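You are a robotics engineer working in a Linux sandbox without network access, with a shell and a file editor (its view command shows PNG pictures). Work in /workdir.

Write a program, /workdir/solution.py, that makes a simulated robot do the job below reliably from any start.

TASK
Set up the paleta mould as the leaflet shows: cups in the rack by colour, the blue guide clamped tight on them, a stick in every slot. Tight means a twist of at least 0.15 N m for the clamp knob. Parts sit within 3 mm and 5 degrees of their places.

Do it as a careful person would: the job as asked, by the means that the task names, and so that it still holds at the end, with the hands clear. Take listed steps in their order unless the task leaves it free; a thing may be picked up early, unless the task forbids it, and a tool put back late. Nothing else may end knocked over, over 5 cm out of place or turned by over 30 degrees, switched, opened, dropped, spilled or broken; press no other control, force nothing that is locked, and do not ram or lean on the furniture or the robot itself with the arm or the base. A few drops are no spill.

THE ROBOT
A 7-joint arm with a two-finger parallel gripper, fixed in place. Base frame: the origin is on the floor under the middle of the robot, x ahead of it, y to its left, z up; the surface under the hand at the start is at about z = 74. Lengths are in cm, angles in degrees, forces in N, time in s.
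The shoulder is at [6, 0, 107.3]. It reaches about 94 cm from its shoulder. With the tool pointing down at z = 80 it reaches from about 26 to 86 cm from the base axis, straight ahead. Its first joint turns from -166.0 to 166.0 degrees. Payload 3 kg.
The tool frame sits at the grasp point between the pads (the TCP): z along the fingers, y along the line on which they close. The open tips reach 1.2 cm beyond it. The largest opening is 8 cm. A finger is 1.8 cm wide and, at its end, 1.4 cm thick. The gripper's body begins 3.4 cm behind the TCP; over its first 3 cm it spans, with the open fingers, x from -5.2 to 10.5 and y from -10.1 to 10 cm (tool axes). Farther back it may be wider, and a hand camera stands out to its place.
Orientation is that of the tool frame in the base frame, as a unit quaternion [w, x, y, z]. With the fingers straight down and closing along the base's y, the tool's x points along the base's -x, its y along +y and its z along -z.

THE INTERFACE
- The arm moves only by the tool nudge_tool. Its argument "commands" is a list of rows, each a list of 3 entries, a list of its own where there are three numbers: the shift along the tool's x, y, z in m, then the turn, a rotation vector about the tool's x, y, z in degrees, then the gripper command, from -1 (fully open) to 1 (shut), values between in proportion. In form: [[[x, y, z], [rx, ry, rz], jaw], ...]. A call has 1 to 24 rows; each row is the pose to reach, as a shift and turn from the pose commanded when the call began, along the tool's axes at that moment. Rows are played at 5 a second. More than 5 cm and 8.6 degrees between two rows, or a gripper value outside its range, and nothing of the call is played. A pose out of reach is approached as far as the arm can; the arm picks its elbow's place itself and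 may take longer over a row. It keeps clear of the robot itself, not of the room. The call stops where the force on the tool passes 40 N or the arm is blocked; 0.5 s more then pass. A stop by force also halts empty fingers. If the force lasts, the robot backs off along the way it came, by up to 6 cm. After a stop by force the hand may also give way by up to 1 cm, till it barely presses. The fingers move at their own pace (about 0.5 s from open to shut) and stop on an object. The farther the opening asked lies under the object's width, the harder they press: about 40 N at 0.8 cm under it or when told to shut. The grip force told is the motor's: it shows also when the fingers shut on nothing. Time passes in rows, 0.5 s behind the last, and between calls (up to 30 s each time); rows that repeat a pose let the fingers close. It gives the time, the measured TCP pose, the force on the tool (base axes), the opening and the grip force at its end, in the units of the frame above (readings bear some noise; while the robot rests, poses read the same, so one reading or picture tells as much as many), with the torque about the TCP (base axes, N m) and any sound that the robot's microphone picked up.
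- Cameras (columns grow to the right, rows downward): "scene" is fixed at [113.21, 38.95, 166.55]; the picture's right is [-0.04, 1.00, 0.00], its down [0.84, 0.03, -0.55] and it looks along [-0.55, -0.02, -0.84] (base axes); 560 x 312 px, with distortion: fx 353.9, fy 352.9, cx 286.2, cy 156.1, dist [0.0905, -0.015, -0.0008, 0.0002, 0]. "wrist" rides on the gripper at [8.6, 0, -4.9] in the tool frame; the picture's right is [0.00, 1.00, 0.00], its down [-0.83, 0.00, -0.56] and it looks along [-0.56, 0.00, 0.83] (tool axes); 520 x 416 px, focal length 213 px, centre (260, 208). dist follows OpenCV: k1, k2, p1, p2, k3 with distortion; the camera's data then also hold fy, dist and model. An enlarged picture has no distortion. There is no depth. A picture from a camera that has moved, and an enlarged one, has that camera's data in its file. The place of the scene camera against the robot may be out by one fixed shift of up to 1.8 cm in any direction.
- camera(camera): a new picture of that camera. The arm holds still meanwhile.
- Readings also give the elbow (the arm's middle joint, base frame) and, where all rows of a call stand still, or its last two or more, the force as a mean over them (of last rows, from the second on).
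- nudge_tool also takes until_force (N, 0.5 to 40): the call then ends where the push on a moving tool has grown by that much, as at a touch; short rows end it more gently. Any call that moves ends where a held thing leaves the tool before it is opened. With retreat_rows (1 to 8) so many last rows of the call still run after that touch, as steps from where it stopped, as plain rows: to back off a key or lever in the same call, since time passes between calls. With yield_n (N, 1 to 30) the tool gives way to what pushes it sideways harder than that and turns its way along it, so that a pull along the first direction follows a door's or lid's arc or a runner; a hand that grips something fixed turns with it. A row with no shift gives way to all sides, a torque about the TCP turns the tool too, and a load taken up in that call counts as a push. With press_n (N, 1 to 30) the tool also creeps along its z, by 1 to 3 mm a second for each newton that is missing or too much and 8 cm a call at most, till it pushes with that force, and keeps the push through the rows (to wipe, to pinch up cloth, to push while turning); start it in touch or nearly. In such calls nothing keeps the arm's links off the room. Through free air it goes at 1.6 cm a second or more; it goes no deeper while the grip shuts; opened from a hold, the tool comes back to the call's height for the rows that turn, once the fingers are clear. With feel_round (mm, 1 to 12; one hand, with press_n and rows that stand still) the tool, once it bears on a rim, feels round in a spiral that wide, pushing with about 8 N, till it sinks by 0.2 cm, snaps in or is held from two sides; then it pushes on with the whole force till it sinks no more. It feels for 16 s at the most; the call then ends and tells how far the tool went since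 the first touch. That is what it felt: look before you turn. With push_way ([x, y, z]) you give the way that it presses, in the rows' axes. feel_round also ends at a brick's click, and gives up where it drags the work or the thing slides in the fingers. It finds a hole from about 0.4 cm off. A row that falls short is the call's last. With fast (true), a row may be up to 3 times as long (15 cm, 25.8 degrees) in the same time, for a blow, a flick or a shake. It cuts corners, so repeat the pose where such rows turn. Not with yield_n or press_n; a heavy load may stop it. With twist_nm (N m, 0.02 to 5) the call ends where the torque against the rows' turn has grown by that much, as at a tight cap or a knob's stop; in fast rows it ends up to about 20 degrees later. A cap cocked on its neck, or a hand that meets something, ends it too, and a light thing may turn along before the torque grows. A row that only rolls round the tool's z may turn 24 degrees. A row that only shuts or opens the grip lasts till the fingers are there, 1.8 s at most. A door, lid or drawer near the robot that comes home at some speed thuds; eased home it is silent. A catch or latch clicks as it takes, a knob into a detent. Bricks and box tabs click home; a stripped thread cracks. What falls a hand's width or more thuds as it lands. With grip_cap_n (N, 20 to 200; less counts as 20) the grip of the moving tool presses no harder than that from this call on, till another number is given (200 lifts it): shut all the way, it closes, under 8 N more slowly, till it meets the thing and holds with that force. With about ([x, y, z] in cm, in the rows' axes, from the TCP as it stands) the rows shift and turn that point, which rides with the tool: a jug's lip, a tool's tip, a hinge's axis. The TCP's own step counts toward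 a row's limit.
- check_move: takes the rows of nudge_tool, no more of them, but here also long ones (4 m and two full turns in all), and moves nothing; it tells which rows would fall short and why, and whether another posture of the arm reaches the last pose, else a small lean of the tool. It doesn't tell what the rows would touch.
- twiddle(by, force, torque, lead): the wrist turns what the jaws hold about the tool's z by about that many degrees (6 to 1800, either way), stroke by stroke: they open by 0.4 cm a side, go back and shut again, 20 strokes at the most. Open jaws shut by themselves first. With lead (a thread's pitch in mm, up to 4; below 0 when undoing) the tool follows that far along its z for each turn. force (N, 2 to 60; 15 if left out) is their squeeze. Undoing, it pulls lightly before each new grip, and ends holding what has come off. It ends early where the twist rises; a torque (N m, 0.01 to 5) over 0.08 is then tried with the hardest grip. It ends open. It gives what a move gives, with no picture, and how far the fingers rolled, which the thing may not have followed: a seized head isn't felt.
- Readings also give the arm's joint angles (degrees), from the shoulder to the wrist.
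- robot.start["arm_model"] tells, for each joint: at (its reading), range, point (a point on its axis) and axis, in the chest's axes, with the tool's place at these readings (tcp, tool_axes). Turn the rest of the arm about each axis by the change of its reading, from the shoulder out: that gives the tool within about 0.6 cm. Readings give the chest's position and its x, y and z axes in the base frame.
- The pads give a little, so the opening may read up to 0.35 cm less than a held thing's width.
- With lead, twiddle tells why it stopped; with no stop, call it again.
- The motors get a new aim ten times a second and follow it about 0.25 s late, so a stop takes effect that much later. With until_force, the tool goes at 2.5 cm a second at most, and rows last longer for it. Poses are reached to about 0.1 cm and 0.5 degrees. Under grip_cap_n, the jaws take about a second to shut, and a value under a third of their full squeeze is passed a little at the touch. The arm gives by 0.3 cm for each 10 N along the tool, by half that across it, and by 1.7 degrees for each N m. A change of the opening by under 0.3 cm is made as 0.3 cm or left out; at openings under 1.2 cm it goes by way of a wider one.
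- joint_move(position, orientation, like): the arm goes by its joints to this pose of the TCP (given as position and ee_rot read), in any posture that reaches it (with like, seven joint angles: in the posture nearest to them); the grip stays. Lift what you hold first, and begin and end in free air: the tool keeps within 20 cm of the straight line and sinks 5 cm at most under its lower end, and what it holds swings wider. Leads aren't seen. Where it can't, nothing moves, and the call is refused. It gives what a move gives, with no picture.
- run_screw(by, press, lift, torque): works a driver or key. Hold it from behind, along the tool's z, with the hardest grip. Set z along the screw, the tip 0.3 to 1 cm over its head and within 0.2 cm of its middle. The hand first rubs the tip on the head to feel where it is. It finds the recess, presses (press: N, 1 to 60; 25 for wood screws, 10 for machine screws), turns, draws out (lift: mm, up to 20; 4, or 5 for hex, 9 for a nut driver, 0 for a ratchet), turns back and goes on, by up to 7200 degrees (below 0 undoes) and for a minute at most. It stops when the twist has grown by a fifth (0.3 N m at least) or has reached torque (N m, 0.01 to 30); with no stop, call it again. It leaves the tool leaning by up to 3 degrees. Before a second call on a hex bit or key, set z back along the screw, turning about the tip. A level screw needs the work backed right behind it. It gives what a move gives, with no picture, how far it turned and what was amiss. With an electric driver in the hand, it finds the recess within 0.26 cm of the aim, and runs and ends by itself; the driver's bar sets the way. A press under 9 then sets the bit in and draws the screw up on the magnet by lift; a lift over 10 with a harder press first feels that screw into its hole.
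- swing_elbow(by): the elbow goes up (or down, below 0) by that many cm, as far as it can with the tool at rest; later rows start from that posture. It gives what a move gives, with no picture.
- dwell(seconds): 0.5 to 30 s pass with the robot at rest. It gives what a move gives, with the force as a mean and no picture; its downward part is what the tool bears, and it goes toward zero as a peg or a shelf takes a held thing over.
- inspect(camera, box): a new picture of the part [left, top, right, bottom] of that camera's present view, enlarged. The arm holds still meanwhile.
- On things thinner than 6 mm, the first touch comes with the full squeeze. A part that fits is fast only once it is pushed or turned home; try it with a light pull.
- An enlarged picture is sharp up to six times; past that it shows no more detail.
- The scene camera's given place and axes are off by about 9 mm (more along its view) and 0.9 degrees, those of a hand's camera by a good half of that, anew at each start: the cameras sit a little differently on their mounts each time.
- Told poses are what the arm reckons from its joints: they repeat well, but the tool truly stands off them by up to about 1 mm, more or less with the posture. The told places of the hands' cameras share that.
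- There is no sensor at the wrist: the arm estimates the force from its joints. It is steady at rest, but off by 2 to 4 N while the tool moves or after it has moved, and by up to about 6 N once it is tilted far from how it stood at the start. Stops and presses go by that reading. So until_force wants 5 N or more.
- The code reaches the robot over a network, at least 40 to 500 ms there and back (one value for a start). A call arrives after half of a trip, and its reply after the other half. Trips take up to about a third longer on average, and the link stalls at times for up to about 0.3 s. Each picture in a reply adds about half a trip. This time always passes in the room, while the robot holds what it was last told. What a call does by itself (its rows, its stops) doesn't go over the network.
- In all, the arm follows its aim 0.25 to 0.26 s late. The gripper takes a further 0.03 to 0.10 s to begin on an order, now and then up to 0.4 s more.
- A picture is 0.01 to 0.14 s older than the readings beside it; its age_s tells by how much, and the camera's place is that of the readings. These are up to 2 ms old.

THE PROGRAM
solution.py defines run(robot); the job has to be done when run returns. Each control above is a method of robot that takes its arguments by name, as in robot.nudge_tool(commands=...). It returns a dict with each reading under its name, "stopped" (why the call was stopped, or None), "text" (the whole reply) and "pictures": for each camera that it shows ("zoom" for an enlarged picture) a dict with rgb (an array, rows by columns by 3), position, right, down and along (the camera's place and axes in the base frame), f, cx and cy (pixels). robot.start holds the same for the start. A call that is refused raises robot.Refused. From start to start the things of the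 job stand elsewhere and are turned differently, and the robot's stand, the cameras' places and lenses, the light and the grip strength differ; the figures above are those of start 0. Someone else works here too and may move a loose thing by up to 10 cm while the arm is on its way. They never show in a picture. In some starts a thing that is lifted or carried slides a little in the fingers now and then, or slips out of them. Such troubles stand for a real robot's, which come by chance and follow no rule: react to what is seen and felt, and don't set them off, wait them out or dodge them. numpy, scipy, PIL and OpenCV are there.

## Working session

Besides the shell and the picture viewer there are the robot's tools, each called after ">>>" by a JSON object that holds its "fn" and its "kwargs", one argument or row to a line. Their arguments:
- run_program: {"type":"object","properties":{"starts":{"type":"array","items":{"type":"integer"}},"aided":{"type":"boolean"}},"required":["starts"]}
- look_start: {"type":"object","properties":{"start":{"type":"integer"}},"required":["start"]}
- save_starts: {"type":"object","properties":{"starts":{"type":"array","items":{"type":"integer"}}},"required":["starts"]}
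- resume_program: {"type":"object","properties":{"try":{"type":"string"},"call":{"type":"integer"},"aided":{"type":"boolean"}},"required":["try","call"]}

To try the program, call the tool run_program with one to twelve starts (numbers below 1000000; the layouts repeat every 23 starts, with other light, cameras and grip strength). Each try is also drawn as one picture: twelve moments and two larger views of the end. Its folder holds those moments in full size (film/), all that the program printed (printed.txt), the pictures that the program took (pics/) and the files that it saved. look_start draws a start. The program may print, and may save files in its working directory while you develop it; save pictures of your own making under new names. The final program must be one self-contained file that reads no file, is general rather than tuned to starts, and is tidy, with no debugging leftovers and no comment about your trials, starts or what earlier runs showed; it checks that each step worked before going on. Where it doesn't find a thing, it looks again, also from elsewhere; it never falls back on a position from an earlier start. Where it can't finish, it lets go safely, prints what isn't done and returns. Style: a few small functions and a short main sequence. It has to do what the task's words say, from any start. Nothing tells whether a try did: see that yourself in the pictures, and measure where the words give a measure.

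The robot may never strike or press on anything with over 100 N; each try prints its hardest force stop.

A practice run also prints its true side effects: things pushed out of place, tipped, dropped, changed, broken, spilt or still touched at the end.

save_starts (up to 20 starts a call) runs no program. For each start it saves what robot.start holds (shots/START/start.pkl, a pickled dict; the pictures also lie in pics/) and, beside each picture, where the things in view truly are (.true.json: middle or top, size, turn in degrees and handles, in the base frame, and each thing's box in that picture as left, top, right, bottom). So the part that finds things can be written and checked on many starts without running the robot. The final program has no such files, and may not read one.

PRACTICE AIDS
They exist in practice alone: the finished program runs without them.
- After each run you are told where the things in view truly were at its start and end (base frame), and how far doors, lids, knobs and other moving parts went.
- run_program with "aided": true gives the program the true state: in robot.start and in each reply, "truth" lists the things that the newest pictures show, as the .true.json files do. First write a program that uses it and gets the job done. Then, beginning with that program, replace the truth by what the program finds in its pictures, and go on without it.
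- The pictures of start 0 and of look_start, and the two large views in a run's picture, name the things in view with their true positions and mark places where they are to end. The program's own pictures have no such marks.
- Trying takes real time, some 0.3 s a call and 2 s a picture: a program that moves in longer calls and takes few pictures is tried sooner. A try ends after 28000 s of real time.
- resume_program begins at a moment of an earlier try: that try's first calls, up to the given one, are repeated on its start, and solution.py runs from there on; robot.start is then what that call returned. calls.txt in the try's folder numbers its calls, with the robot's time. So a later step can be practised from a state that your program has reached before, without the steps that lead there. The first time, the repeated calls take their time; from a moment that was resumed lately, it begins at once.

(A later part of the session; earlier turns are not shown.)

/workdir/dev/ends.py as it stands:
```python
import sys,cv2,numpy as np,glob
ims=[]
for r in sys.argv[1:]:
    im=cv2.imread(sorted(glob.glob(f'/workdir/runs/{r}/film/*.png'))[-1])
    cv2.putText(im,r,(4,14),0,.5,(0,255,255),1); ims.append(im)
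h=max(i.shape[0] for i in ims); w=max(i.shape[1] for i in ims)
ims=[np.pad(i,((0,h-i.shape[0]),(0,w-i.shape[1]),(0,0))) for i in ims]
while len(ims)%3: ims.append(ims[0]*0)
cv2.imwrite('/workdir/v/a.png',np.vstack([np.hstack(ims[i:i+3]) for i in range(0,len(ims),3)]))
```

>>> {"fn": "run_program", "kwargs": {
  "starts": [1018,1019,1020,1021,1022,1023]
}}

```text
start 1018: the program ran to its end; ended at 1476 s after 729 calls; force stops 0; side effects: none; picture: runs/066_start1018/film.png
truly, at the start (base frame, cm): red paleta cup middle [60.5, -23.5, 79.6], turned 90.0 degrees; paleta stick middle [62.3, 27.5, 80.9], turned 90.0 degrees; red paleta cup middle [73.4, -27.3, 79.6], turned 35.0 degrees; paleta stick middle [56.3, 27.5, 80.9], turned 90.0 degrees; yellow paleta cup middle [55.2, -15.5, 79.6], turned -4.0 degrees; paleta stick middle [62.3, 31.7, 80.9], turned 90.0 degrees; yellow paleta cup middle [69.8, -16.3, 79.6], turned -8.0 degrees; paleta stick middle [56.3, 31.7, 80.9], turned 90.0 degrees; green paleta cup middle [68.0, -23.5, 79.6], turned 90.0 degrees; paleta stick middle [62.3, 35.9, 80.9], turned 90.0 degrees; green paleta cup middle [48.6, -31.8, 79.6], turned -25.0 degrees; paleta stick middle [56.3, 35.9, 80.9], turned 90.0 degrees; purple paleta cup middle [60.5, -15.5, 79.6], turned 90.0 degrees; paleta stick middle [62.3, 40.1, 80.9], turned 90.0 degrees; purple paleta cup middle [64.9, -35.9, 79.6], turned -88.0 degrees; paleta stick middle [56.3, 40.1, 80.9], turned 90.0 degrees
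truly, at the end (base frame, cm): red paleta cup middle [54.3, -5.3, 80.1], turned 90.0 degrees; paleta stick middle [59.6, 0.9, 81.8], turned 90.0 degrees; red paleta cup middle [59.5, -5.3, 80.1], turned 90.0 degrees; paleta stick middle [54.4, -5.2, 81.8], turned 90.0 degrees; yellow paleta cup middle [54.3, 1.0, 80.1], turned 90.0 degrees; paleta stick middle [59.6, 7.1, 81.8], turned 90.0 degrees; yellow paleta cup middle [59.6, 0.9, 80.1], turned 90.0 degrees; paleta stick middle [54.4, 7.2, 81.8], turned 90.0 degrees; green paleta cup middle [54.4, 7.1, 80.1], turned 90.0 degrees; paleta stick middle [59.7, 13.4, 81.8], turned 90.0 degrees; green paleta cup middle [59.6, 7.1, 80.1], turned 90.0 degrees; paleta stick middle [54.4, 1.0, 81.8], turned 90.0 degrees; purple paleta cup middle [54.4, 13.4, 80.1], turned 90.0 degrees; paleta stick middle [54.5, 13.4, 81.8], turned 90.0 degrees; purple paleta cup middle [59.6, 13.3, 80.1], turned -90.0 degrees; paleta stick middle [59.6, -5.2, 81.8], turned 90.0 degrees
The mould is set up.

start 1019: the program ran to its end; ended at 1447 s after 705 calls; force stops 0; side effects: none; picture: runs/066_start1019/film.png
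truly, at the start (base frame, cm): red paleta cup middle [56.4, -32.9, 79.6], turned -167.0 degrees; paleta stick middle [62.3, 17.5, 80.9], turned 90.0 degrees; red paleta cup middle [77.2, -40.3, 79.6], turned -91.0 degrees; paleta stick middle [56.3, 17.5, 80.9], turned 90.0 degrees; yellow paleta cup middle [53.0, -25.5, 79.6], turned 90.0 degrees; paleta stick middle [62.3, 21.7, 80.9], turned 90.0 degrees; yellow paleta cup middle [75.6, -27.3, 79.6], turned 84.0 degrees; paleta stick middle [56.3, 21.7, 80.9], turned 90.0 degrees; green paleta cup middle [68.0, -33.5, 79.6], turned 90.0 degrees; paleta stick middle [62.3, 25.9, 80.9], turned 90.0 degrees; green paleta cup middle [53.0, -41.5, 79.6], turned 90.0 degrees; paleta stick middle [56.3, 25.9, 80.9], turned 90.0 degrees; purple paleta cup middle [63.8, -27.5, 79.6], turned -80.0 degrees; paleta stick middle [62.3, 30.1, 80.9], turned 90.0 degrees; purple paleta cup middle [62.7, -41.7, 79.6], turned 50.0 degrees; paleta stick middle [56.3, 30.1, 80.9], turned 90.0 degrees
truly, at the end (base frame, cm): red paleta cup middle [59.5, -15.4, 80.1], turned -90.0 degrees; paleta stick middle [54.4, 3.2, 81.8], turned 90.0 degrees; red paleta cup middle [54.3, -15.4, 80.1], turned -90.0 degrees; paleta stick middle [54.3, -9.1, 81.8], turned 90.0 degrees; yellow paleta cup middle [54.4, -9.2, 80.1], turned 90.0 degrees; paleta stick middle [54.4, -3.0, 81.8], turned 89.0 degrees; yellow paleta cup middle [59.5, -9.1, 80.1], turned 90.0 degrees; paleta stick middle [59.6, -9.2, 81.8], turned 90.0 degrees; green paleta cup middle [59.6, -2.9, 80.1], turned 90.0 degrees; paleta stick middle [59.6, -15.5, 81.8], turned 89.0 degrees; green paleta cup middle [54.3, -2.9, 80.1], turned 90.0 degrees; paleta stick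 middle [59.5, -3.0, 81.8], turned 90.0 degrees; purple paleta cup middle [54.3, 3.2, 80.1], turned -90.0 degrees; paleta stick middle [59.6, 3.2, 81.8], turned 89.0 degrees; purple paleta cup middle [59.5, 3.3, 80.1], turned 90.0 degrees; paleta stick middle [54.4, -15.4, 81.8], turned 90.0 degrees
The mould is set up.

start 1020: the program ran to its end; ended at 1970 s after 1091 calls; force stops 0; side effects: none; picture: runs/066_start1020/film.png
truly, at the start (base frame, cm): red paleta cup middle [68.1, 27.4, 79.6], turned 138.0 degrees; paleta stick middle [35.3, 67.1, 80.9], turned 135.0 degrees; red paleta cup middle [79.1, 33.1, 79.6], turned -165.0 degrees; paleta stick middle [31.0, 62.8, 80.9], turned 135.0 degrees; yellow paleta cup middle [62.6, 29.8, 79.6], turned -127.0 degrees; paleta stick middle [32.3, 70.0, 80.9], turned 135.0 degrees; yellow paleta cup middle [73.6, 43.0, 79.6], turned 84.0 degrees; paleta stick middle [28.0, 65.8, 80.9], turned 135.0 degrees; green paleta cup middle [80.9, 40.7, 79.6], turned -11.0 degrees; paleta stick middle [29.3, 73.0, 80.9], turned 135.0 degrees; green paleta cup middle [66.0, 19.8, 79.6], turned -178.0 degrees; paleta stick middle [25.1, 68.8, 80.9], turned 135.0 degrees; purple paleta cup middle [70.5, 33.4, 79.6], turned 74.0 degrees; paleta stick middle [26.4, 76.0, 80.9], turned 135.0 degrees; purple paleta cup middle [76.4, 20.8, 79.6], turned 79.0 degrees; paleta stick middle [22.1, 71.7, 80.9], turned 135.0 degrees
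truly, at the end (base frame, cm): red paleta cup middle [56.4, 41.9, 80.1], turned 135.0 degrees; paleta stick middle [43.2, 55.0, 81.8], turned 135.0 degrees; red paleta cup middle [52.8, 38.2, 80.1], turned -45.0 degrees; paleta stick middle [52.5, 38.3, 81.8], turned 135.0 degrees; yellow paleta cup middle [52.1, 46.2, 80.1], turned -45.0 degrees; paleta stick middle [47.5, 50.6, 81.8], turned 135.0 degrees; yellow paleta cup middle [48.3, 42.5, 80.1], turned 135.0 degrees; paleta stick middle [48.2, 42.6, 81.8], turned 135.0 degrees; green paleta cup middle [43.9, 47.0, 80.1], turned -45.0 degrees; paleta stick middle [39.4, 51.4, 81.8], turned 135.0 degrees; green paleta cup middle [47.7, 50.6, 80.1], turned -45.0 degrees; paleta stick middle [51.9, 46.2, 81.8], turned 135.0 degrees; purple paleta cup middle [43.3, 55.1, 80.1], turned 135.0 degrees; paleta stick middle [43.9, 47.0, 81.8], turned 135.0 degrees; purple paleta cup middle [39.6, 51.4, 80.1], turned 135.0 degrees; paleta stick middle [56.3, 41.9, 81.8], turned 135.0 degrees
The mould is set up.

start 1021: the program crashed; ended at 179 s after 104 calls; force stops 0; side effects: none; picture: runs/066_start1021/film.png
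truly, at the start (base frame, cm): red paleta cup middle [66.9, 31.8, 79.6], turned -8.0 degrees; paleta stick middle [28.2, 67.1, 80.9], turned 135.0 degrees; red paleta cup middle [79.8, 34.6, 79.6], turned 73.0 degrees; paleta stick middle [23.9, 62.8, 80.9], turned 135.0 degrees; yellow paleta cup middle [46.8, 26.7, 79.6], turned 169.0 degrees; paleta stick middle [25.2, 70.0, 80.9], turned 135.0 degrees; yellow paleta cup middle [62.6, 40.7, 79.6], turned 135.0 degrees; paleta stick middle [21.0, 65.8, 80.9], turned 135.0 degrees; green paleta cup middle [70.1, 41.8, 79.6], turned 154.0 degrees; paleta stick middle [22.2, 73.0, 80.9], turned 135.0 degrees; green paleta cup middle [62.7, 14.1, 79.6], turned 27.0 degrees; paleta stick middle [18.0, 68.8, 80.9], turned 135.0 degrees; purple paleta cup middle [57.3, 35.4, 79.6], turned 135.0 degrees; paleta stick middle [19.3, 76.0, 80.9], turned 135.0 degrees; purple paleta cup middle [66.3, 21.5, 79.6], turned -67.0 degrees; paleta stick middle [15.0, 71.7, 80.9], turned 135.0 degrees
truly, at the end (base frame, cm): red paleta cup middle [66.9, 31.8, 79.6], turned -8.0 degrees; paleta stick middle [28.2, 67.1, 80.9], turned 135.0 degrees; red paleta cup middle [79.8, 34.6, 79.6], turned 73.0 degrees; paleta stick middle [23.9, 62.8, 80.9], turned 135.0 degrees; yellow paleta cup middle [46.8, 26.7, 79.6], turned 169.0 degrees; paleta stick middle [25.2, 70.0, 80.9], turned 135.0 degrees; yellow paleta cup middle [62.6, 40.7, 79.6], turned 135.0 degrees; paleta stick middle [21.0, 65.8, 80.9], turned 135.0 degrees; green paleta cup middle [70.1, 41.8, 79.6], turned 154.0 degrees; paleta stick middle [22.2, 73.0, 80.9], turned 135.0 degrees; green paleta cup middle [62.7, 14.1, 79.6], turned 27.0 degrees; paleta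 stick middle [18.0, 68.8, 80.9], turned 135.0 degrees; purple paleta cup middle [57.3, 35.4, 79.6], turned 135.0 degrees; paleta stick middle [19.3, 76.0, 80.9], turned 135.0 degrees; purple paleta cup middle [66.3, 21.5, 79.6], turned -67.0 degrees; paleta stick middle [15.0, 71.7, 80.9], turned 135.0 degrees
opt/tools/robot_link.py", line 74, in <module>
  File "solution.py", line 2322, in run
    left[0][1](bench)
    ~~~~~~~~~~^^^^^^^
  File "solution.py", line 2118, in gather
    persist(bring_near, bench, thing)
    ~~~~~~~^^^^^^^^^^^^^^^^^^^^^^^^^^
  File "solution.py", line 1936, in persist
    if attempt(bench, *arguments):
       ~~~~~~~^^^^^^^^^^^^^^^^^^^
  File "solution.py", line 2011, in bring_near
    take_stock(bench, thing)
    ~~~~~~~~~~^^^^^^^^^^^^^^
  File "solution.py", line 1516, in take_stock
    locate(bench, thing)
    ~~~~~~^^^^^^^^^^^^^^
  File "solution.py", line 1489, in locate
    seek(bench, thing, views, carry(bench.board, (8, 0, 0)), 62, ruled_out)
    ~~~~^^^^^^^^^^^^^^^^^^^^^^^^^^^^^^^^^^^^^^^^^^^^^^^^^^^^^^^^^^^^^^^^^^^
  File "solution.py", line 1420, in seek
    fits = search(views, thing, floors, bench.obstacles(*doubtful)[2:] + taken, middle, half)
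  File "solution.py", line 1010, in search
    fits = [settle(views, thing, pose, (1, 1, 0.05, 0, 0, 20)) for score, pose in guesses[:24] if score > 0.25 * guesses[0][0]]
            ~~~~~~^^^^^^^^^^^^^^^^^^^^^^^^^^^^^^^^^^^^^^^^^^^^
  File "solution.py", line 955, in settle
    pose, share = fit(views, pose, thing.shape, spread, reaches, about)
                  ~~~^^^^^^^^^^^^^^^^^^^^^^^^^^^^^^^^^^^^^^^^^^^^^^^^^^
  File "solution.py", line 583, in fit
    matches = [(view, snap(view, pose, edges, material, reach)) for view in views for edges, material in shape(view, pose)]
                                                                                                         ~~~~~^^^^^^^^^^^^
  File "solution.py", line 892, in shape
    edges[0] = far[beyond(view.project(carry(pose, near[:, 0])), view.project(carry(pose, far.mean(1)))) > 0], material
                   ~~~~~~^^^^^^^^^^^^^^^^^^^^^^^^^^^^^^^^^^^^^^^^^^^^^^^^^^^^^^^^^^^^^^^^^^^^^^^^^^^^^^^
  File "solution.py", line 900, in beyond
    sides = ConvexHull(corners, qhull_options="QJ").equations
            ~~~~~~~~~~^^^^^^^^^^^^^^^^^^^^^^^^^^^^^
  File "scipy/spatial/_qhull.pyx", line 2492, in scipy.spatial._qhull.ConvexHull.__init__
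  File "scipy/spatial/_qhull.pyx", line 356, in scipy.spatial._qhull._Qhull.__init__
scipy.spatial._qhull.QhullError: QH6214 qhull input error: not enough points(1) to construct initial simplex (need 3)

While executing:  | qhull i QJ
Options selected for Qhull 2020.2.r 2020/08/31:
  run-id 2031896161  incidence  _maxoutside  0

start 1022: the program ran to its end; ended at 1511 s after 767 calls; force stops 0; side effects: none; picture: runs/066_start1022/film.png
truly, at the start (base frame, cm): red paleta cup middle [33.5, 60.5, 79.6], turned -180.0 degrees; paleta stick middle [-17.5, 62.3, 80.9], turned 180.0 degrees; red paleta cup middle [43.0, 76.4, 79.6], turned -179.0 degrees; paleta stick middle [-17.5, 56.3, 80.9], turned 180.0 degrees; yellow paleta cup middle [27.7, 55.0, 79.6], turned 98.0 degrees; paleta stick middle [-21.7, 62.3, 80.9], turned 180.0 degrees; yellow paleta cup middle [28.2, 67.9, 79.6], turned 77.0 degrees; paleta stick middle [-21.7, 56.3, 80.9], turned 180.0 degrees; green paleta cup middle [34.5, 78.2, 79.6], turned 177.0 degrees; paleta stick middle [-25.9, 62.3, 80.9], turned 180.0 degrees; green paleta cup middle [36.7, 50.5, 79.6], turned -121.0 degrees; paleta stick middle [-25.9, 56.3, 80.9], turned 180.0 degrees; purple paleta cup middle [25.5, 60.5, 79.6], turned -180.0 degrees; paleta stick middle [-30.1, 62.3, 80.9], turned 180.0 degrees; purple paleta cup middle [44.2, 58.7, 79.6], turned 97.0 degrees; paleta stick middle [-30.1, 56.3, 80.9], turned 180.0 degrees
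truly, at the end (base frame, cm): red paleta cup middle [15.4, 54.3, 80.1], turned -180.0 degrees; paleta stick middle [2.9, 59.5, 81.8], turned -179.0 degrees; red paleta cup middle [15.3, 59.6, 80.1], turned 0.0 degrees; paleta stick middle [15.3, 59.5, 81.8], turned -179.0 degrees; yellow paleta cup middle [9.1, 54.3, 80.1], turned -180.0 degrees; paleta stick middle [3.0, 54.2, 81.8], turned -180.0 degrees; yellow paleta cup middle [9.1, 59.5, 80.1], turned -180.0 degrees; paleta stick middle [9.1, 59.5, 81.8], turned -179.0 degrees; green paleta cup middle [2.9, 54.3, 80.1], turned 0.0 degrees; paleta stick middle [-3.3, 59.4, 81.8], turned -180.0 degrees; green paleta cup middle [2.9, 59.5, 80.1], turned 1.0 degrees; paleta stick middle [9.2, 54.3, 81.8], turned -179.0 degrees; purple paleta cup middle [-3.2, 59.5, 80.1], turned -180.0 degrees; paleta stick middle [-3.1, 54.2, 81.8], turned 180.0 degrees; purple paleta cup middle [-3.3, 54.3, 80.1], turned -180.0 degrees; paleta stick middle [15.3, 54.4, 81.8], turned -180.0 degrees
The mould is set up.

start 1023: the program ran to its end; ended at 1412 s after 745 calls; force stops 0; side effects: none; picture: runs/066_start1023/film.png
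truly, at the start (base frame, cm): red paleta cup middle [63.0, 21.3, 79.6], turned -101.0 degrees; paleta stick middle [31.7, 63.5, 80.9], turned 135.0 degrees; red paleta cup middle [80.5, 34.9, 79.6], turned 165.0 degrees; paleta stick middle [27.5, 59.3, 80.9], turned 135.0 degrees; yellow paleta cup middle [56.1, 25.5, 79.6], turned 139.0 degrees; paleta stick middle [28.7, 66.5, 80.9], turned 135.0 degrees; yellow paleta cup middle [72.2, 38.4, 79.6], turned 89.0 degrees; paleta stick middle [24.5, 62.3, 80.9], turned 135.0 degrees; green paleta cup middle [71.8, 31.5, 79.6], turned 135.0 degrees; paleta stick middle [25.8, 69.5, 80.9], turned 135.0 degrees; green paleta cup middle [66.8, 15.2, 79.6], turned 135.0 degrees; paleta stick middle [21.5, 65.2, 80.9], turned 135.0 degrees; purple paleta cup middle [60.8, 31.8, 79.6], turned 135.0 degrees; paleta stick middle [22.8, 72.4, 80.9], turned 135.0 degrees; purple paleta cup middle [72.1, 20.5, 79.6], turned 135.0 degrees; paleta stick middle [18.6, 68.2, 80.9], turned 135.0 degrees
truly, at the end (base frame, cm): red paleta cup middle [53.0, 38.3, 80.1], turned -45.0 degrees; paleta stick middle [40.7, 43.4, 81.8], turned 135.0 degrees; red paleta cup middle [49.3, 34.7, 80.1], turned 135.0 degrees; paleta stick middle [36.3, 47.8, 81.8], turned 135.0 degrees; yellow paleta cup middle [48.7, 42.6, 80.1], turned 135.0 degrees; paleta stick middle [44.3, 47.1, 81.8], turned 135.0 degrees; yellow paleta cup middle [45.0, 39.0, 80.1], turned 135.0 degrees; paleta stick middle [45.1, 39.0, 81.8], turned 135.0 degrees; green paleta cup middle [40.6, 43.5, 80.1], turned 135.0 degrees; paleta stick middle [53.1, 38.4, 81.8], turned 135.0 degrees; green paleta cup middle [44.3, 47.2, 80.1], turned 135.0 degrees;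 paleta stick middle [48.8, 42.6, 81.8], turned 135.0 degrees; purple paleta cup middle [36.2, 47.9, 80.1], turned 135.0 degrees; paleta stick middle [49.5, 34.5, 81.8], turned 135.0 degrees; purple paleta cup middle [39.9, 51.5, 80.1], turned 135.0 degrees; paleta stick middle [40.0, 51.4, 81.8], turned 135.0 degrees
The mould is set up.
```

```bash
cd /workdir && cat src/f_things.py
```

```text
# ---------------------------------------------------------------- loose parts

Hold = namedtuple("Hold", "pose width cost final drop", defaults=(False, 0.0))


class Kind:
    """A kind of part: its convex bodies, the ways it can lie, its seats in the rack and how many sides look alike.

    Least is the score at which it counts as seen, grip the force to hold it, hover the height from which it is lowered.
    """

    def __init__(self, name, bodies, rests, seats, sides, cell, least, grip=0, hover=0.0, marks=None):
        self.name, self.bodies, self.seats, self.sides, self.marks = name, bodies, seats, sides, marks
        self.least, self.grip, self.hover, self.holds = least, grip, hover, []
        self.likes = [turn(z=360 * k / sides) for k in range(sides)]
        self.boxes = [(corners.min(0), corners.max(0)) for corners, _ in bodies]
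        self.corners = np.concatenate([corners for corners, _ in bodies])
        self.low, self.high = self.corners.min(0), self.corners.max(0)
        self.middle = (self.low + self.high) / 2
        self.faces = ConvexHull(self.corners).equations
        points = self.middle + grid(*[np.arange(-k, k + 1) * cell for k in ((self.high - self.middle) / cell + 2).astype(int)]).reshape(-1, 3)
        depth = self.depth(points)
        deep = depth > min(0.2, depth.max() / 2)
        self.inside, self.shell = points[deep], points[(depth < -0.4) & (depth > -0.4 - cell)]
        self.balls = np.concatenate([np.column_stack([points, depth])[deep][::2], np.pad(self.corners[::2], ((0, 0), (0, 1)))])
        self.rests = [shift(*-carry(rest, self.middle)[:2], -carry(rest, self.corners)[:, 2].min()) @ rest for rest in rests]

    def depth(self, points):
        """How far inside the part the points lie."""
        return -(points @ self.faces[:, :3].T + self.faces[:, 3]).max(-1)

    def add_holds(self, yaw, width, heights, tilts, backs, cost=0.0, final=False):
        """Ways to grip across a width: tilted from the part's axis, and drawn back toward the fingertips."""
        hand = hand_balls(width + 2 * MARGIN)
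        for height, tilt, back in itertools.product(heights, tilts, backs):
            for tilt in {tilt, -tilt}:
                pose = downward((0, 0, height), yaw, tilt) @ shift(z=-back)
                bite = max(self.depth(carry(pose, (0, 0, z))) - 0.4 * z for z in (0.2, 0.6, 1.0))
                if bite > 0 and clearance([box(np.eye(4), *corners) for corners in self.boxes], [pose], hand)[0] > 0.25:
                    self.holds.append(Hold(pose, width, cost + 0.2 * back + ramp(bite, 0.6, 0), final))


def lolly(start):
    """The corners of a stick from that far above its lower end."""
    corners = carry(shift(z=STICK_LENGTH / 2) @ turn(y=90), prism(STICK_LENGTH / 2, 0.5, 0.5, -0.1, 0.1))
    return np.maximum(corners, (-1, -1, start))


def low_holds(yaw, width, ground):
    """Pinches of a lying stick, fingertips on the ground; it is let go well over the guide and slides home."""
    for height, tilt, level_ in itertools.product((1.0, 3.0, 5.0, 7.0, 8.7, 10.4), (42, 50, 58, 66, 90), (13.2, 17.0)):
        final = tilt < 70 and level_ - height < 7.3
        if final or level_ < 14:
            yield Hold(downward((*ground, height), yaw, tilt) @ shift(*-FINGERTIP), width,
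                       abs(tilt - 50) / 40 + abs(height - 9) / 8 + level_ / 13, final, level_ - height)


CUP = Kind("cup", [(np.concatenate([ring(0.93, 2.25, 0, 0.3), ring(1.23, 2.55, 8.8, 0.4)]), None)],
           [turn(), turn(y=91.8), turn(x=91.8), turn(x=180)], [shift(x, y, CUP_SEAT) for x, y in PLACES],
           sides=2, cell=0.8, least=0.7, grip=20, hover=10.0, marks=loop(ring(1.1, 2.4, 8.8, 0.25)))
CUP.add_holds(90, 2.5, (7.8, 7.2), (0, 12, 24), (0, 0.6), final=True)
CUP.add_holds(90, 2.5, (7.8, 7.2), (35, 45, 55, 65), (0, 0.6))
CUP.add_holds(0, 5.1, (7.8, 7.2), (0, 12, 24, 35, 45, 55, 65), (0, 0.6), 0.2)
CUP.add_holds(90, 2.4, (2.0, 4.4, 6.5), (60, 75, 90, 105, 120, 135), (0.6, 1.5, 2.1), 0.2)
CUP.add_holds(0, 4.9, (2.0, 4.4, 6.5), (60, 75, 90, 105, 120, 135), (0.3, 0.7), 0.2)
KNOB = Kind("knob", [(lathe((1.3, 0.65), (1.42, 0.85), (1.42, 1.9), (1.25, 2.1)), "black"), (lathe((0.9, 0), (0.9, 0.65)), "brass")],
            [turn(), turn(y=90), turn(x=180), turn(y=58.5)], [shift(0, y, THREAD_START) for y in STUDS],
            sides=24, cell=0.5, least=0.55, grip=200, hover=2.5)
KNOB.add_holds(0, 2.8, (1.4,), (0,), (0.25,), final=True)
KNOB.add_holds(0, 2.8, (1.4,), (15, 28, 40, 48), (0.25, 0.6), 0.3, final=True)
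KNOB.add_holds(0, 2.8, (1.4,), (48, 62, 75, 90, 105, 118, 132, 140, 152, 180), (0.25, 0.6, 1.0), 0.3)
GUIDE = Kind("guide", [(prism(3.4, 15.3, 0.05, -GUIDE_THICK, 0), None), (prism(0.55, 2.2, 0.2, 0, 2.2), None)],
             [turn()], [shift(z=GUIDE_TOP)], sides=1, cell=1.0, least=0.5, grip=200, hover=13.0,
             marks=np.concatenate([loop(ring(0.385, 0.385, 0, 0.385, 10) + dot) for dot in DOTS]))
GUIDE.add_holds(0, 4.4, (1.5,), (0, 12, 24), (0,), final=True)
GUIDE.add_holds(180, 4.4, (1.5,), (0, 12, 24), (0,), final=True)
STICK = Kind("stick", [(lolly(0), None)], [turn(y=90)], [shift(x, y, STICK_SEAT) for x, y in PLACES],
             sides=2, cell=0.5, least=0.6, grip=40, hover=GUIDE_TOP - STICK_SEAT + 2)
STICK.likes += [like @ shift(z=STICK_LENGTH) @ turn(x=180) for like in STICK.likes]
STICK.holds += [Hold(downward((0, y, STICK_LENGTH - 0.3), 90, tilt), 0.2, abs(y), True) for y in (0, 0.3, -0.3) for tilt in (0, 14, -14)]
STICK.holds += [Hold(downward((0, 0, STICK_LENGTH - 0.4), yaw, tilt), width, 2.0, True, 1.0)
                for yaw, width in ((0, 1.0), (90, 0.2)) for tilt in (0, 14, 28, -14, -28)]
STICK.holds += [*low_holds(0, 1.0, (0.1, 0)), *low_holds(90, 0.2, (0, 0.4))]
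STUB = Kind("stick", [(lolly(GUIDE_TOP - STICK_SEAT), None)], [], [], sides=2, cell=0.5, least=0.5)


class Thing:
    """One loose part: where it is thought to be, and its seat in the rack once it is there."""

    def __init__(self, kind, material, pose=None):
        self.kind, self.material, self.pose = kind, material, pose
        self.name = f"{material} cup" if kind is CUP else kind.name
        self.in_hand = self.seat = None
        self.sure = self.astray = self.lost = self.straight = False
        self.searches = self.setbacks = 0

    @property
    def done(self):
        return self.seat is not None

    @property
    def fallen(self):
        return self.kind is STICK and self.pose[2, 2] < 0.99

    @property
    def middle(self):
        return carry(self.pose, self.kind.middle)

    @property
    def seated(self):
        """What shows of it in its seat."""
        return Thing(STUB, self.material) if self.kind is STICK else self

    def bodies(self, view, pose):
        """Its bodies with their materials, the farthest from the camera first."""
        eye = carry(inv(pose), view.pose[:3, 3])
        return sorted([(corners, material or self.material) for corners, material in self.kind.bodies],
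                      key=lambda body: -np.linalg.norm(body[0].mean(0) - eye))

    def shape(self, view, pose):
        edges = [(silhouette(view, pose, corners), material) for corners, material in self.bodies(view, pose)]
        if self.kind is KNOB:
            (far, material), (near, _) = edges
            edges[0] = far[beyond(view.project(carry(pose, near[:, 0])), view.project(carry(pose, far.mean(1)))) > 0], material
        if self.kind.marks is not None and angle(carry(inv(pose), view.pose[:3, 3]) - self.kind.marks[0, 0], Z) < 75:
            edges.append((self.kind.marks, "dark"))
        return edges


def beyond(corners, pixels):
    """How far the pixels lie outside the convex hull of the corners."""
    sides = ConvexHull(corners, qhull_options="QJ").equations
    return (pixels @ sides[:, :2].T + sides[:, 2]).max(1)


def ground(boxes, points):
    """The height of the highest level top under each point."""
    height = np.zeros(points.shape[:-1])
    for pose, half in boxes:
        over = (np.abs((points - pose[:3, 3]) @ pose[:3, :2]) < half[:2]).all(-1)
        height = np.where(over & (pose[2, 2] > 0.99), np.maximum(height, pose[2, 3] + half[2]), height)
    return height


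def evidence(view, material, points):
    """How much the picture shows the material at the points, and where no other cup is in the way."""
    value = view.sample(view.tint(material), points)
    return value, view.sees(points) & (view.sample(view.tint("cup"), points) - value < 0.5)


def agreement(views, thing, pose):
    """From 0 to 1, how well the thing's image at the pose covers its colours; None where no view can tell."""
    middle, span = carry(pose, thing.kind.middle), np.linalg.norm(thing.kind.high - thing.kind.middle) + 1
    shared = total = 0.0
    for view in views:
        across = unit(np.cross(middle - view.pose[:3, 3], view.pose[:3, 1]))
        down = unit(np.cross(middle - view.pose[:3, 3], across))
        points = middle + grid(*[np.linspace(-span, span, 70)] * 2).reshape(-1, 2) @ [across, down]
        pixels, drawn, near = view.project(points), np.full(len(points), -1), False
        bodies = thing.bodies(view, pose)
        for i, (corners, _) in enumerate(bodies):
            outside = beyond(view.project(carry(pose, corners)), pixels) / view.scale(middle)
            drawn, near = np.where(outside < 0, i, drawn), near | (outside < 0.6)
        open_ = near & evidence(view, thing.material, points)[1]
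        if open_.sum() > 0.3 * near.sum():
            for i, (_, material) in enumerate(bodies):
                value, mask = view.sample(view.tint(material), points[open_]), drawn[open_] == i
                shared, total = shared + 2 * value[mask].sum(), total + value.sum() + mask.sum()
    return shared / total if total else None


def shows_apart(views, thing, pose, twin):
    """Whether some view shows the thing at that pose outside the image of its twin."""
    points, corners, shares = carry(pose, thing.kind.inside), carry(twin.pose, twin.kind.corners), []
    for view in views:
        outside = beyond(view.project(corners), view.project(points)) > 0.4 * view.scale(twin.middle) if view.sees(corners).any() else True
        shares.append((view.sample(view.tint(thing.material), points) * (view.sees(points) & outside)).mean())
    return max(shares) > 0.3


def settle(views, thing, pose, spread, reaches=(0.8, 0.5, 0.3, 0.2, 0.12)):
    """Fits a thing to the pictures, with the spread along level axes (x along a lying thing); gives a score and the pose.

    Shadows have a knob's colour, so a knob also has to show its edges.
    """
    about = inv(pose) @ level(carry(pose, thing.kind.middle), heading(pose[:3, 2]))
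    pose, share = fit(views, pose, thing.shape, spread, reaches, about)
    crisp = 0.4 + 0.6 * ramp(share, 0.15, 0.32) if thing.kind is KNOB else 1.0
    return crisp * (agreement(views, thing, pose) or 0.0), pose


def search_guide(views, guide, near, half):
    """Scores and poses for the ways the guide could lie within half of near."""
    fits = []
    for height in (-0.4, 0.8, 2.0, 3.8, 7.0, GUIDE_TOP, 12.3):
        pose, score = spot(views, "blue", shift(z=BOARD_HEIGHT + height - near[2, 3]) @ near, (6.8, 30.6), half + 17, np.arange(-90, 90, 3))
        if score > 0.12:
            score, pose = settle(views, guide, pose, (0.6, 0.6, 0.8, 5, 5, 5), (1.0, 0.8, 0.5, 0.3, 0.2, 0.12))
            fits.append(((score + fit(views, pose, fixed(GUIDE.marks, "dark"), [0.01] * 6, [0.12])[1]) / 2, pose))
    return fits


def carve(views, material, space, floor, others):
    """For each point of space, how surely all views show the material there."""
    shown, seen = np.zeros((2, *space.shape[:-1]))
    for view in views:
        value, open_ = evidence(view, material, space)
        shown, seen = shown + value * open_, seen + open_
    filled = (shown / np.maximum(seen, 2)) ** 3 * (space[..., 2] > floor[..., None])
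    busy = filled > 0.05
    filled[busy] *= distance_to(others, space[busy]) > 0.5
    return filled


def lay_out(kind, rest, filled, corner, spots):
    """For each yaw of a part that rests so, how well it fills the carved space at the best spot, and that pose; the best first."""
    ways = []
    for yaw in np.arange(0, 360 / kind.sides if abs(rest[2, 2]) > 0.9 else 360, 30):
        scores = 0
        for points, sign in ((kind.inside, 1), (kind.shell[::3], -1)):
            cells = np.round((spots[:, None] + carry(turn(z=yaw) @ rest, points) - corner) / CELL).astype(int)
            scores = scores + sign * filled[tuple(np.moveaxis(np.clip(cells, 0, np.array(filled.shape) - 1), -1, 0))].mean(-1)
        ways.append((scores.max(), level(spots[scores.argmax()], yaw) @ rest))
    return sorted(ways, key=lambda way: -way[0])


def search(views, thing, floors, others, middle, half):
    """Scores and poses for the best ways a thing could rest within half of the middle."""
    corner = np.array([*middle[:2] - half, BOARD_HEIGHT - TABLE_DROP - CELL / 2])
    flat = corner + grid(*[np.arange(0, 2 * half, CELL)] * 2, [0.0])[:, :, 0]
    floor = ground(floors, flat)
    space = flat[:, :, None] + np.arange(0, 14, CELL)[:, None] * Z
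    filled = carve(views, thing.material, space, floor, others) * (floor > 0)[..., None]
    heap = (filled * (space[..., 2] < floor[..., None] + thing.kind.high.max() + 0.5)).sum(2)
    heap = cv2.GaussianBlur(heap, (0, 0), 2) - cv2.GaussianBlur(heap, (0, 0), 7)
    peaks, guesses = np.argwhere((heap == cv2.dilate(heap, np.ones((9, 9)))) & (heap > 0.1)), []
    for peak, rest in itertools.product(peaks[np.argsort(-heap[tuple(peaks.T)])[:10]], thing.kind.rests):
        cells = tuple(np.clip(peak + grid(*[np.arange(-5, 6)] * 2).reshape(-1, 2), 0, len(flat) - 1).T)
        ways = lay_out(thing.kind, rest, filled, corner, np.column_stack([flat[cells][:, :2], floor[cells]]))
        guesses += [(score * 0.9 ** rank, pose) for rank, (score, pose) in enumerate(ways)]
    guesses.sort(key=lambda guess: -guess[0])
    fits = [settle(views, thing, pose, (1, 1, 0.05, 0, 0, 20)) for score, pose in guesses[:24] if score > 0.25 * guesses[0][0]]
    fits = sorted([(score - 0.03 * (0.1 < abs(pose[2, 2]) < 0.9), pose) for score, pose in fits], key=lambda found: -found[0])
    leaning = [settle(views, thing, pose, (1, 1, 1, 20, 20, 20), (1.2, 1.2, 0.8, 0.8, 0.5, 0.3, 0.2, 0.12)) for _, pose in fits[:4]]
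    return fits + [(score - 0.06, pose) for score, pose in leaning]
```

```bash
cd /workdir && cat src/h_find.py src/z_main.py; python3 dev/ends.py $(cd runs; ls -d 066_*)
```

```text
# ---------------------------------------------------------------- finding everything

RACK_VIEWS = [((8, 0, 3), 28, 0, 0), ((8, -7, 3), 26, 60, 0), ((8, 7, 3), 26, -60, 0), ((6, 0, 3), 30, 0, -22)]
WIDE_VIEWS = [((14, 20, 0), 34, -50, -5), ((14, 16, 0), 34, 50, -5),
              ((5, -28, 3), 34, 65, -5), ((5, -32, 3), 34, 0, -12), ((5, -34, 3), 34, -65, -5)]
FAR_VIEWS = [((x, y, 0), 40, yaw, -8) for x, y in ((15, -45), (20, -5), (15, 40), (-12, 25)) for yaw in (-45, 45)]
CLOSE_VIEWS = [(-55, 0), (0, -25), (55, 0), (100, 15), (140, 0), (-110, 15)]
RACK_SHARE = 0.42


def tour(bench, stands):
    for point, distance, yaw, lean in stands:
        yield bench.view_of(carry(bench.board, point), distance, yaw, lean)


def first_look(bench):
    """Places the board and the leaflet roughly, by the scene camera or else by the hand's from high up; gives that view."""
    arm = bench.arm
    arm.straighten()
    for bearing in (None, 45, 0, 90):
        if bearing is not None:
            arm.rise(max(126 - arm.pose[2, 3], 0))
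            arm.line(downward(carry(turn(z=bearing), (62, 0, 126)), bearing, -24))
        for camera in ("scene", "wrist")[:1 if bearing is None else 2]:
            view = arm.look(camera)
            bench.board = bench.rack = find_board(view)
            bench.leaflet = None if bench.board is None else find_leaflet(view, bench.board)
            if bench.leaflet is not None:
                bench.holder = bench.board @ shift(*HOLDER_PLACE)
                return view
    raise Trouble("the board and the leaflet were not found")


def measure_guide(bench):
    """Tours the board and calibrates the hand camera on the guide; gives the guide's pose and the views."""
    arm, near = bench.arm, bench.board @ shift(*GUIDE_PLACE)
    for _ in range(3):
        dotted, guesses, views, arm.skew["wrist"] = [], [], [], np.eye(4)
        for view in tour(bench, RACK_VIEWS + WIDE_VIEWS):
            if not views:
                balance(view, bench.board)
            views.append(view)
            guess = spot_guide(view, near) if view.sees(carry(near, DOTS)).mean() > 0.9 else None
            if guess is not None:
                dotted.append(arm.zoom(view, carry(guess, 1.15 * DOTS), 12))
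                guesses.append(match_dots(dotted[-1], guess))
        guide = calibrate(arm, dotted, guesses, [])
        guide = None if guide is None else calibrate(arm, dotted, [guide] * len(dotted), views)
        keep('dotted', *dotted), keep('wide', *views), LOG.update(guide=guide)
        if guide is not None:
            return guide, views
    raise Trouble("the guide was not found")


def measure_fixtures(bench, first, views):
    """Measures board, rack, holder and leaflet, and corrects the scene camera's place by them."""
    arm, rough = bench.arm, bench.board
    guesses = [rough @ shift(x, y) for x in (-2, 0, 2) for y in np.arange(-7.5, 8, 2.5)]
    bench.board = best_fit(views, guesses, fixed(BOARD_EDGES, "warm"), (2, 2, 0, 0, 0, 2), (3, 1.5, 0.8, 0.4, 0.2))[0]
    guesses = [bench.board @ shift(*HOLDER_PLACE) @ shift(y=y) for y in np.arange(-2, 2.1, 0.5)]
    bench.holder = best_fit(views, guesses, fixed(HOLDER_EDGES), (1, 1, 0, 0, 0, 2), (0.8, 0.4, 0.2))[0]
    bench.rack, share = find_rack(views[:len(RACK_VIEWS)], bench.board)
    if share < RACK_SHARE:
        measure_rack(bench)
    rack_edges, scene = carry(inv(bench.board) @ bench.rack, RACK_EDGES), arm.look("scene")
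    balance(scene, bench.board)
    seen, _ = best_fit([scene, arm.zoom(scene, carry(bench.rack, RACK_EDGES), 20)], [rough, bench.board],
                       lambda view, pose: [(BOARD_EDGES, "warm"), (rack_edges, "any")], (2, 2, 3, 1, 1, 1), (1.5, 1, 0.5, 0.3, 0.2))
    arm.skew["scene"] = inv(scene.told) @ bench.board @ inv(seen) @ scene.pose
    bench.leaflet = fit([first] + views[-3:], bench.board @ inv(rough) @ bench.leaflet, fixed(LEAFLET_EDGES),
                        (2, 2, 0, 0, 0, 4), (2.5, 1.5, 0.8, 0.4))[0]
    keep('scene', first, scene)
    note('board', pz(bench.board), 'rack', pz(inv(bench.board) @ bench.rack), share, 'skew', pz(arm.skew['wrist']), 'leaflet', pz(inv(bench.board) @ bench.leaflet), 'holder', pz(inv(bench.board) @ bench.holder))


def covered(bench):
    return any(guide.done for guide in bench.all(GUIDE))


def measure_rack(bench):
    """Finds the rack anew, from several sides."""
    views = list(tour(bench, RACK_VIEWS))
    pose, share = (find_covered_rack if covered(bench) else find_rack)(views, bench.rack)
    keep('racks', *views)
    note('RACK', share, pz(inv(bench.rack) @ pose))
    if share < RACK_SHARE - 0.1:
        raise Trouble("the rack was not found")
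    bench.move_rack(pose)


def sight_rack(bench, spots=()):
    """Whether the rack is still in its place, as seen from where the hand is; measures it closely at the spots.

    Its rounded edges make it look a little small, so a fit to both ends leaves the height free.
    """
    view, shape = bench.arm.look(), covered_rack_shape if covered(bench) else rack_shape
    pose, share = fit([view], bench.rack, shape, (0.3, 0.3, 0, 0, 0, 0.5), (0.6, 0.4, 0.25, 0.15, 0.1))
    note('sight', share, pz(inv(bench.rack) @ pose)[[0, 1, 5]])
    if share < RACK_SHARE - 0.07 or apart(pose, bench.rack) > 0.4:
        return False
    if spots:
        close = [bench.arm.zoom(view, carry(bench.rack, points), 15) for points in spots]
        pose, _ = fit(close, bench.rack, shape, (0.15, 0.15, 0.2 * (len(spots) > 1), 0, 0, 0.3), (0.3, 0.2, 0.12, 0.08))
        note('close', pz(inv(bench.rack) @ pose)[[0, 1, 5]])
        bench.move_rack(shift(z=bench.rack[2, 3] - pose[2, 3]) @ pose)
    return True


def seek(bench, thing, views, middle, half, ruled_out=()):
    """Puts a thing where the views show it best, if they do; a faint stick will do as a lead, or after searches in vain.

    A cup may lie where one of another colour stood, unless that one has been seen there since.
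    """
    thing.pose, kind = None, thing.kind
    boxes = bench.obstacles()
    doubtful = [cup for cup in bench.all(CUP) if kind is CUP and cup.material != thing.material and not (cup.sure or cup.done)]
    others = [other for other in bench.all(kind) if other.pose is not None and other not in doubtful]
    taken = [box(other.pose, *kind.boxes[0]) for other in others] + list(ruled_out)
    if kind is GUIDE:
        fits = search_guide(views, thing, level(middle, heading(bench.rack[:3, 0])), half)
    elif kind is STICK:
        walls = [box(bench.holder, *HOLDER), box(bench.rack, (-4.5, -15.3, 0), (4.5, 15.3, 10))]
        fits = search_stick(views, boxes, walls, taken + [box(bench.board, *corners) for corners in SUPPORTS], middle, half)
    else:
        floors = boxes[:2] + [box(bench.rack, *RACK_BOXES[1]), box(bench.holder, *HOLDER)]
        floors += [box(guide.pose, *GUIDE.boxes[0]) for guide in bench.all(GUIDE) if guide.pose is not None]
        fits = search(views, thing, floors, bench.obstacles(*doubtful)[2:] + taken, middle, half)
    fits = [(score, pose) for score, pose in fits
            if clearance(boxes, [shift(z=-0.6) @ pose], kind.balls)[0] < 0 < distance_to(taken, carry(pose, kind.middle))
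            and all(kind.depth(carry(inv(other.pose) @ pose, kind.inside)).max() < 0.2 for other in others)
            and all(shows_apart(views, thing, pose, twin) for twin in others if kind is CUP and twin.material == thing.material)]
    for seat in bench.free_seats(thing):
        if np.abs(carry(bench.rack, seat[:3, 3]) - middle)[:2].max() < half:
            score, pose = settle(views, thing.seated, bench.rack @ seat, (0.15, 0.15, 0.5, 1, 1, 1))
            fits.append((score + 0.05, pose))
    score, pose = max(fits, key=lambda found: found[0], default=(0.0, None))
    note('seek', thing.material, half, score, None if pose is None else pz(inv(bench.rack) @ pose))
    if score > kind.least - (0.18 if half > 10 else 0.05 * min(thing.searches, 2)) * (kind is STICK):
        thing.pose = pose
    return thing.pose is not None


def read_pockets(bench):
    """Measures the sticks that stand in the holder; one that should be there and is not is astray. Gives the views."""
    points = carry(bench.holder, [(x, y, z) for x, y in POCKETS for z in (3, STICK_LENGTH)])
    views = bench.views_of(bench.holder, points, (-70, -25, 25, 70), 5)
    poses = []
    for x, y in POCKETS:
        guesses = [bench.holder @ shift(x, y) @ turn(y=lean) for lean in (-1.5, 0, 1.5)]
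        pose, share = best_fit(views, guesses, Thing(STICK, "any").shape, (0.1, 0.1, 0.05, 1.5, 1.5, 1), (0.4, 0.25, 0.15, 0.1, 0.07), shift(z=1.5))
        note('pocket', share, pz(inv(bench.holder @ shift(x, y)) @ pose))
        if share > 0.35:
            poses.append(pose)
    keep('pockets', *views)
    for stick in sorted(bench.all(STICK), key=lambda stick: stick.astray):
        if stick.astray or not (stick.done or stick.fallen or stick.lost):
            poses.sort(key=lambda pose: 0 if stick.astray else -apart(pose, stick.pose))
            stick.sure = bool(poses) and (stick.astray or apart(poses[-1], stick.pose) < 1)
            stick.pose, stick.astray = poses.pop() if stick.sure else stick.pose, not stick.sure
    return views


def inspect_round(bench, thing, ruled_out):
    """Looks at a thing's place from several sides and follows it if it is near by; True once it is measured."""
    origin, wide = thing.middle, []
    for attempt in range(4):
        pose, middle, wide, close = thing.pose, thing.middle, wide[:4], []
        frame = ring(8, 8, 0, 8) if thing.kind is STICK else 1.25 * (carry(pose, thing.kind.corners) - middle)
        for yaw, lean in CLOSE_VIEWS[:6 if thing.kind is STICK else 3]:
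            view = bench.view_of(middle, 22, yaw, lean)
            wide += [view] * (lean <= 0)
            close.append(bench.arm.zoom(view, middle + frame, 12))
        keep('located', *close), keep('around', *wide[-4:])
        if seek(bench, thing, close, middle, 7, ruled_out):
            if np.linalg.norm(thing.middle - middle) < 1.5:
                return True
            if thing.kind is STICK:
                continue
        elif attempt:
            ruled_out.append(box(pose, thing.kind.low, thing.kind.high))
        if not seek(bench, thing, wide, origin, 20, ruled_out):
            break
    return False


def locate(bench, thing):
    """Finds a thing from close by: where it was last, else anywhere on the table."""
    lead = thing.pose
    thing.astray, thing.lost = thing.astray or thing.lost, False
    if thing.kind is STICK and apart(lead, bench.holder) < 22 and (thing.astray or not thing.fallen):
        views = read_pockets(bench)
        if thing.sure:
            return
        if not seek(bench, thing, views, carry(bench.holder, 3 * Z), 10):
            thing.pose = lead
    thing.astray, ruled_out = True, []
    for stands in (None, RACK_VIEWS[1:3] + WIDE_VIEWS, FAR_VIEWS):
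        if stands:
            views = list(tour(bench, stands)) + [bench.arm.look("scene")]
            seek(bench, thing, views, carry(bench.board, (8, 0, 0)), 62, ruled_out)
        if thing.pose is not None and inspect_round(bench, thing, ruled_out):
            thing.sure, thing.astray = True, False
            return
    thing.pose, thing.astray, thing.lost, thing.searches = lead, False, True, thing.searches + 1
    raise Lost(f"a {thing.name} was not found")


def survey(bench):
    """Finds the fixtures and lists the loose parts."""
    first = first_look(bench)
    guide, views = measure_guide(bench)
    measure_fixtures(bench, first, views)
    bench.things = [Thing(GUIDE, "blue", guide)] + [Thing(STICK, "stick", bench.holder @ shift(x, y)) for x, y in POCKETS]
    bench.things[0].sure = True
    note('guide', pz(inv(bench.rack) @ guide))
    for thing in [Thing(CUP, colour) for colour in 2 * COLOURS] + [Thing(KNOB, "knob") for _ in STUDS]:
        bench.things.append(thing)
        seen, middle = (views[-3:], (5, -33, 0)) if thing.kind is CUP else (views[:-3], (15, 18, 0))
        thing.astray = not seek(bench, thing, seen, carry(bench.board, middle), 32)
        thing.sure = thing.kind is CUP and not thing.astray and thing.pose[2, 2] > 0.9
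    checkpoint(bench, 'survey')
    return True


def take_stock(bench, wanted=None):
    """Finds whatever has strayed, and the wanted thing if its pose is not sure."""
    for thing in bench.things:
        if thing.astray or (thing is wanted and not thing.sure):
            locate(bench, thing)
    return True


# ---------------------------------------------------------------- the job

STEPS = [("parts found", find_parts), ("parts within reach", gather), ("cups in the rack", fill_rack), ("guide on the cups", fit_guide),
         ("guide clamped", clamp_guide), ("sticks in the slots", set_sticks)]


def run(robot):
    bench, left = Bench(robot), list(STEPS)
    try:
        while left:
            left[0][1](bench)
            left.pop(0)
        print("The mould is set up.")
    except (Trouble, robot.Refused) as trouble:
        print(f"Not done: {', '.join(name for name, _ in left)} ({trouble}).")
    finally:
        withdraw(bench)
```

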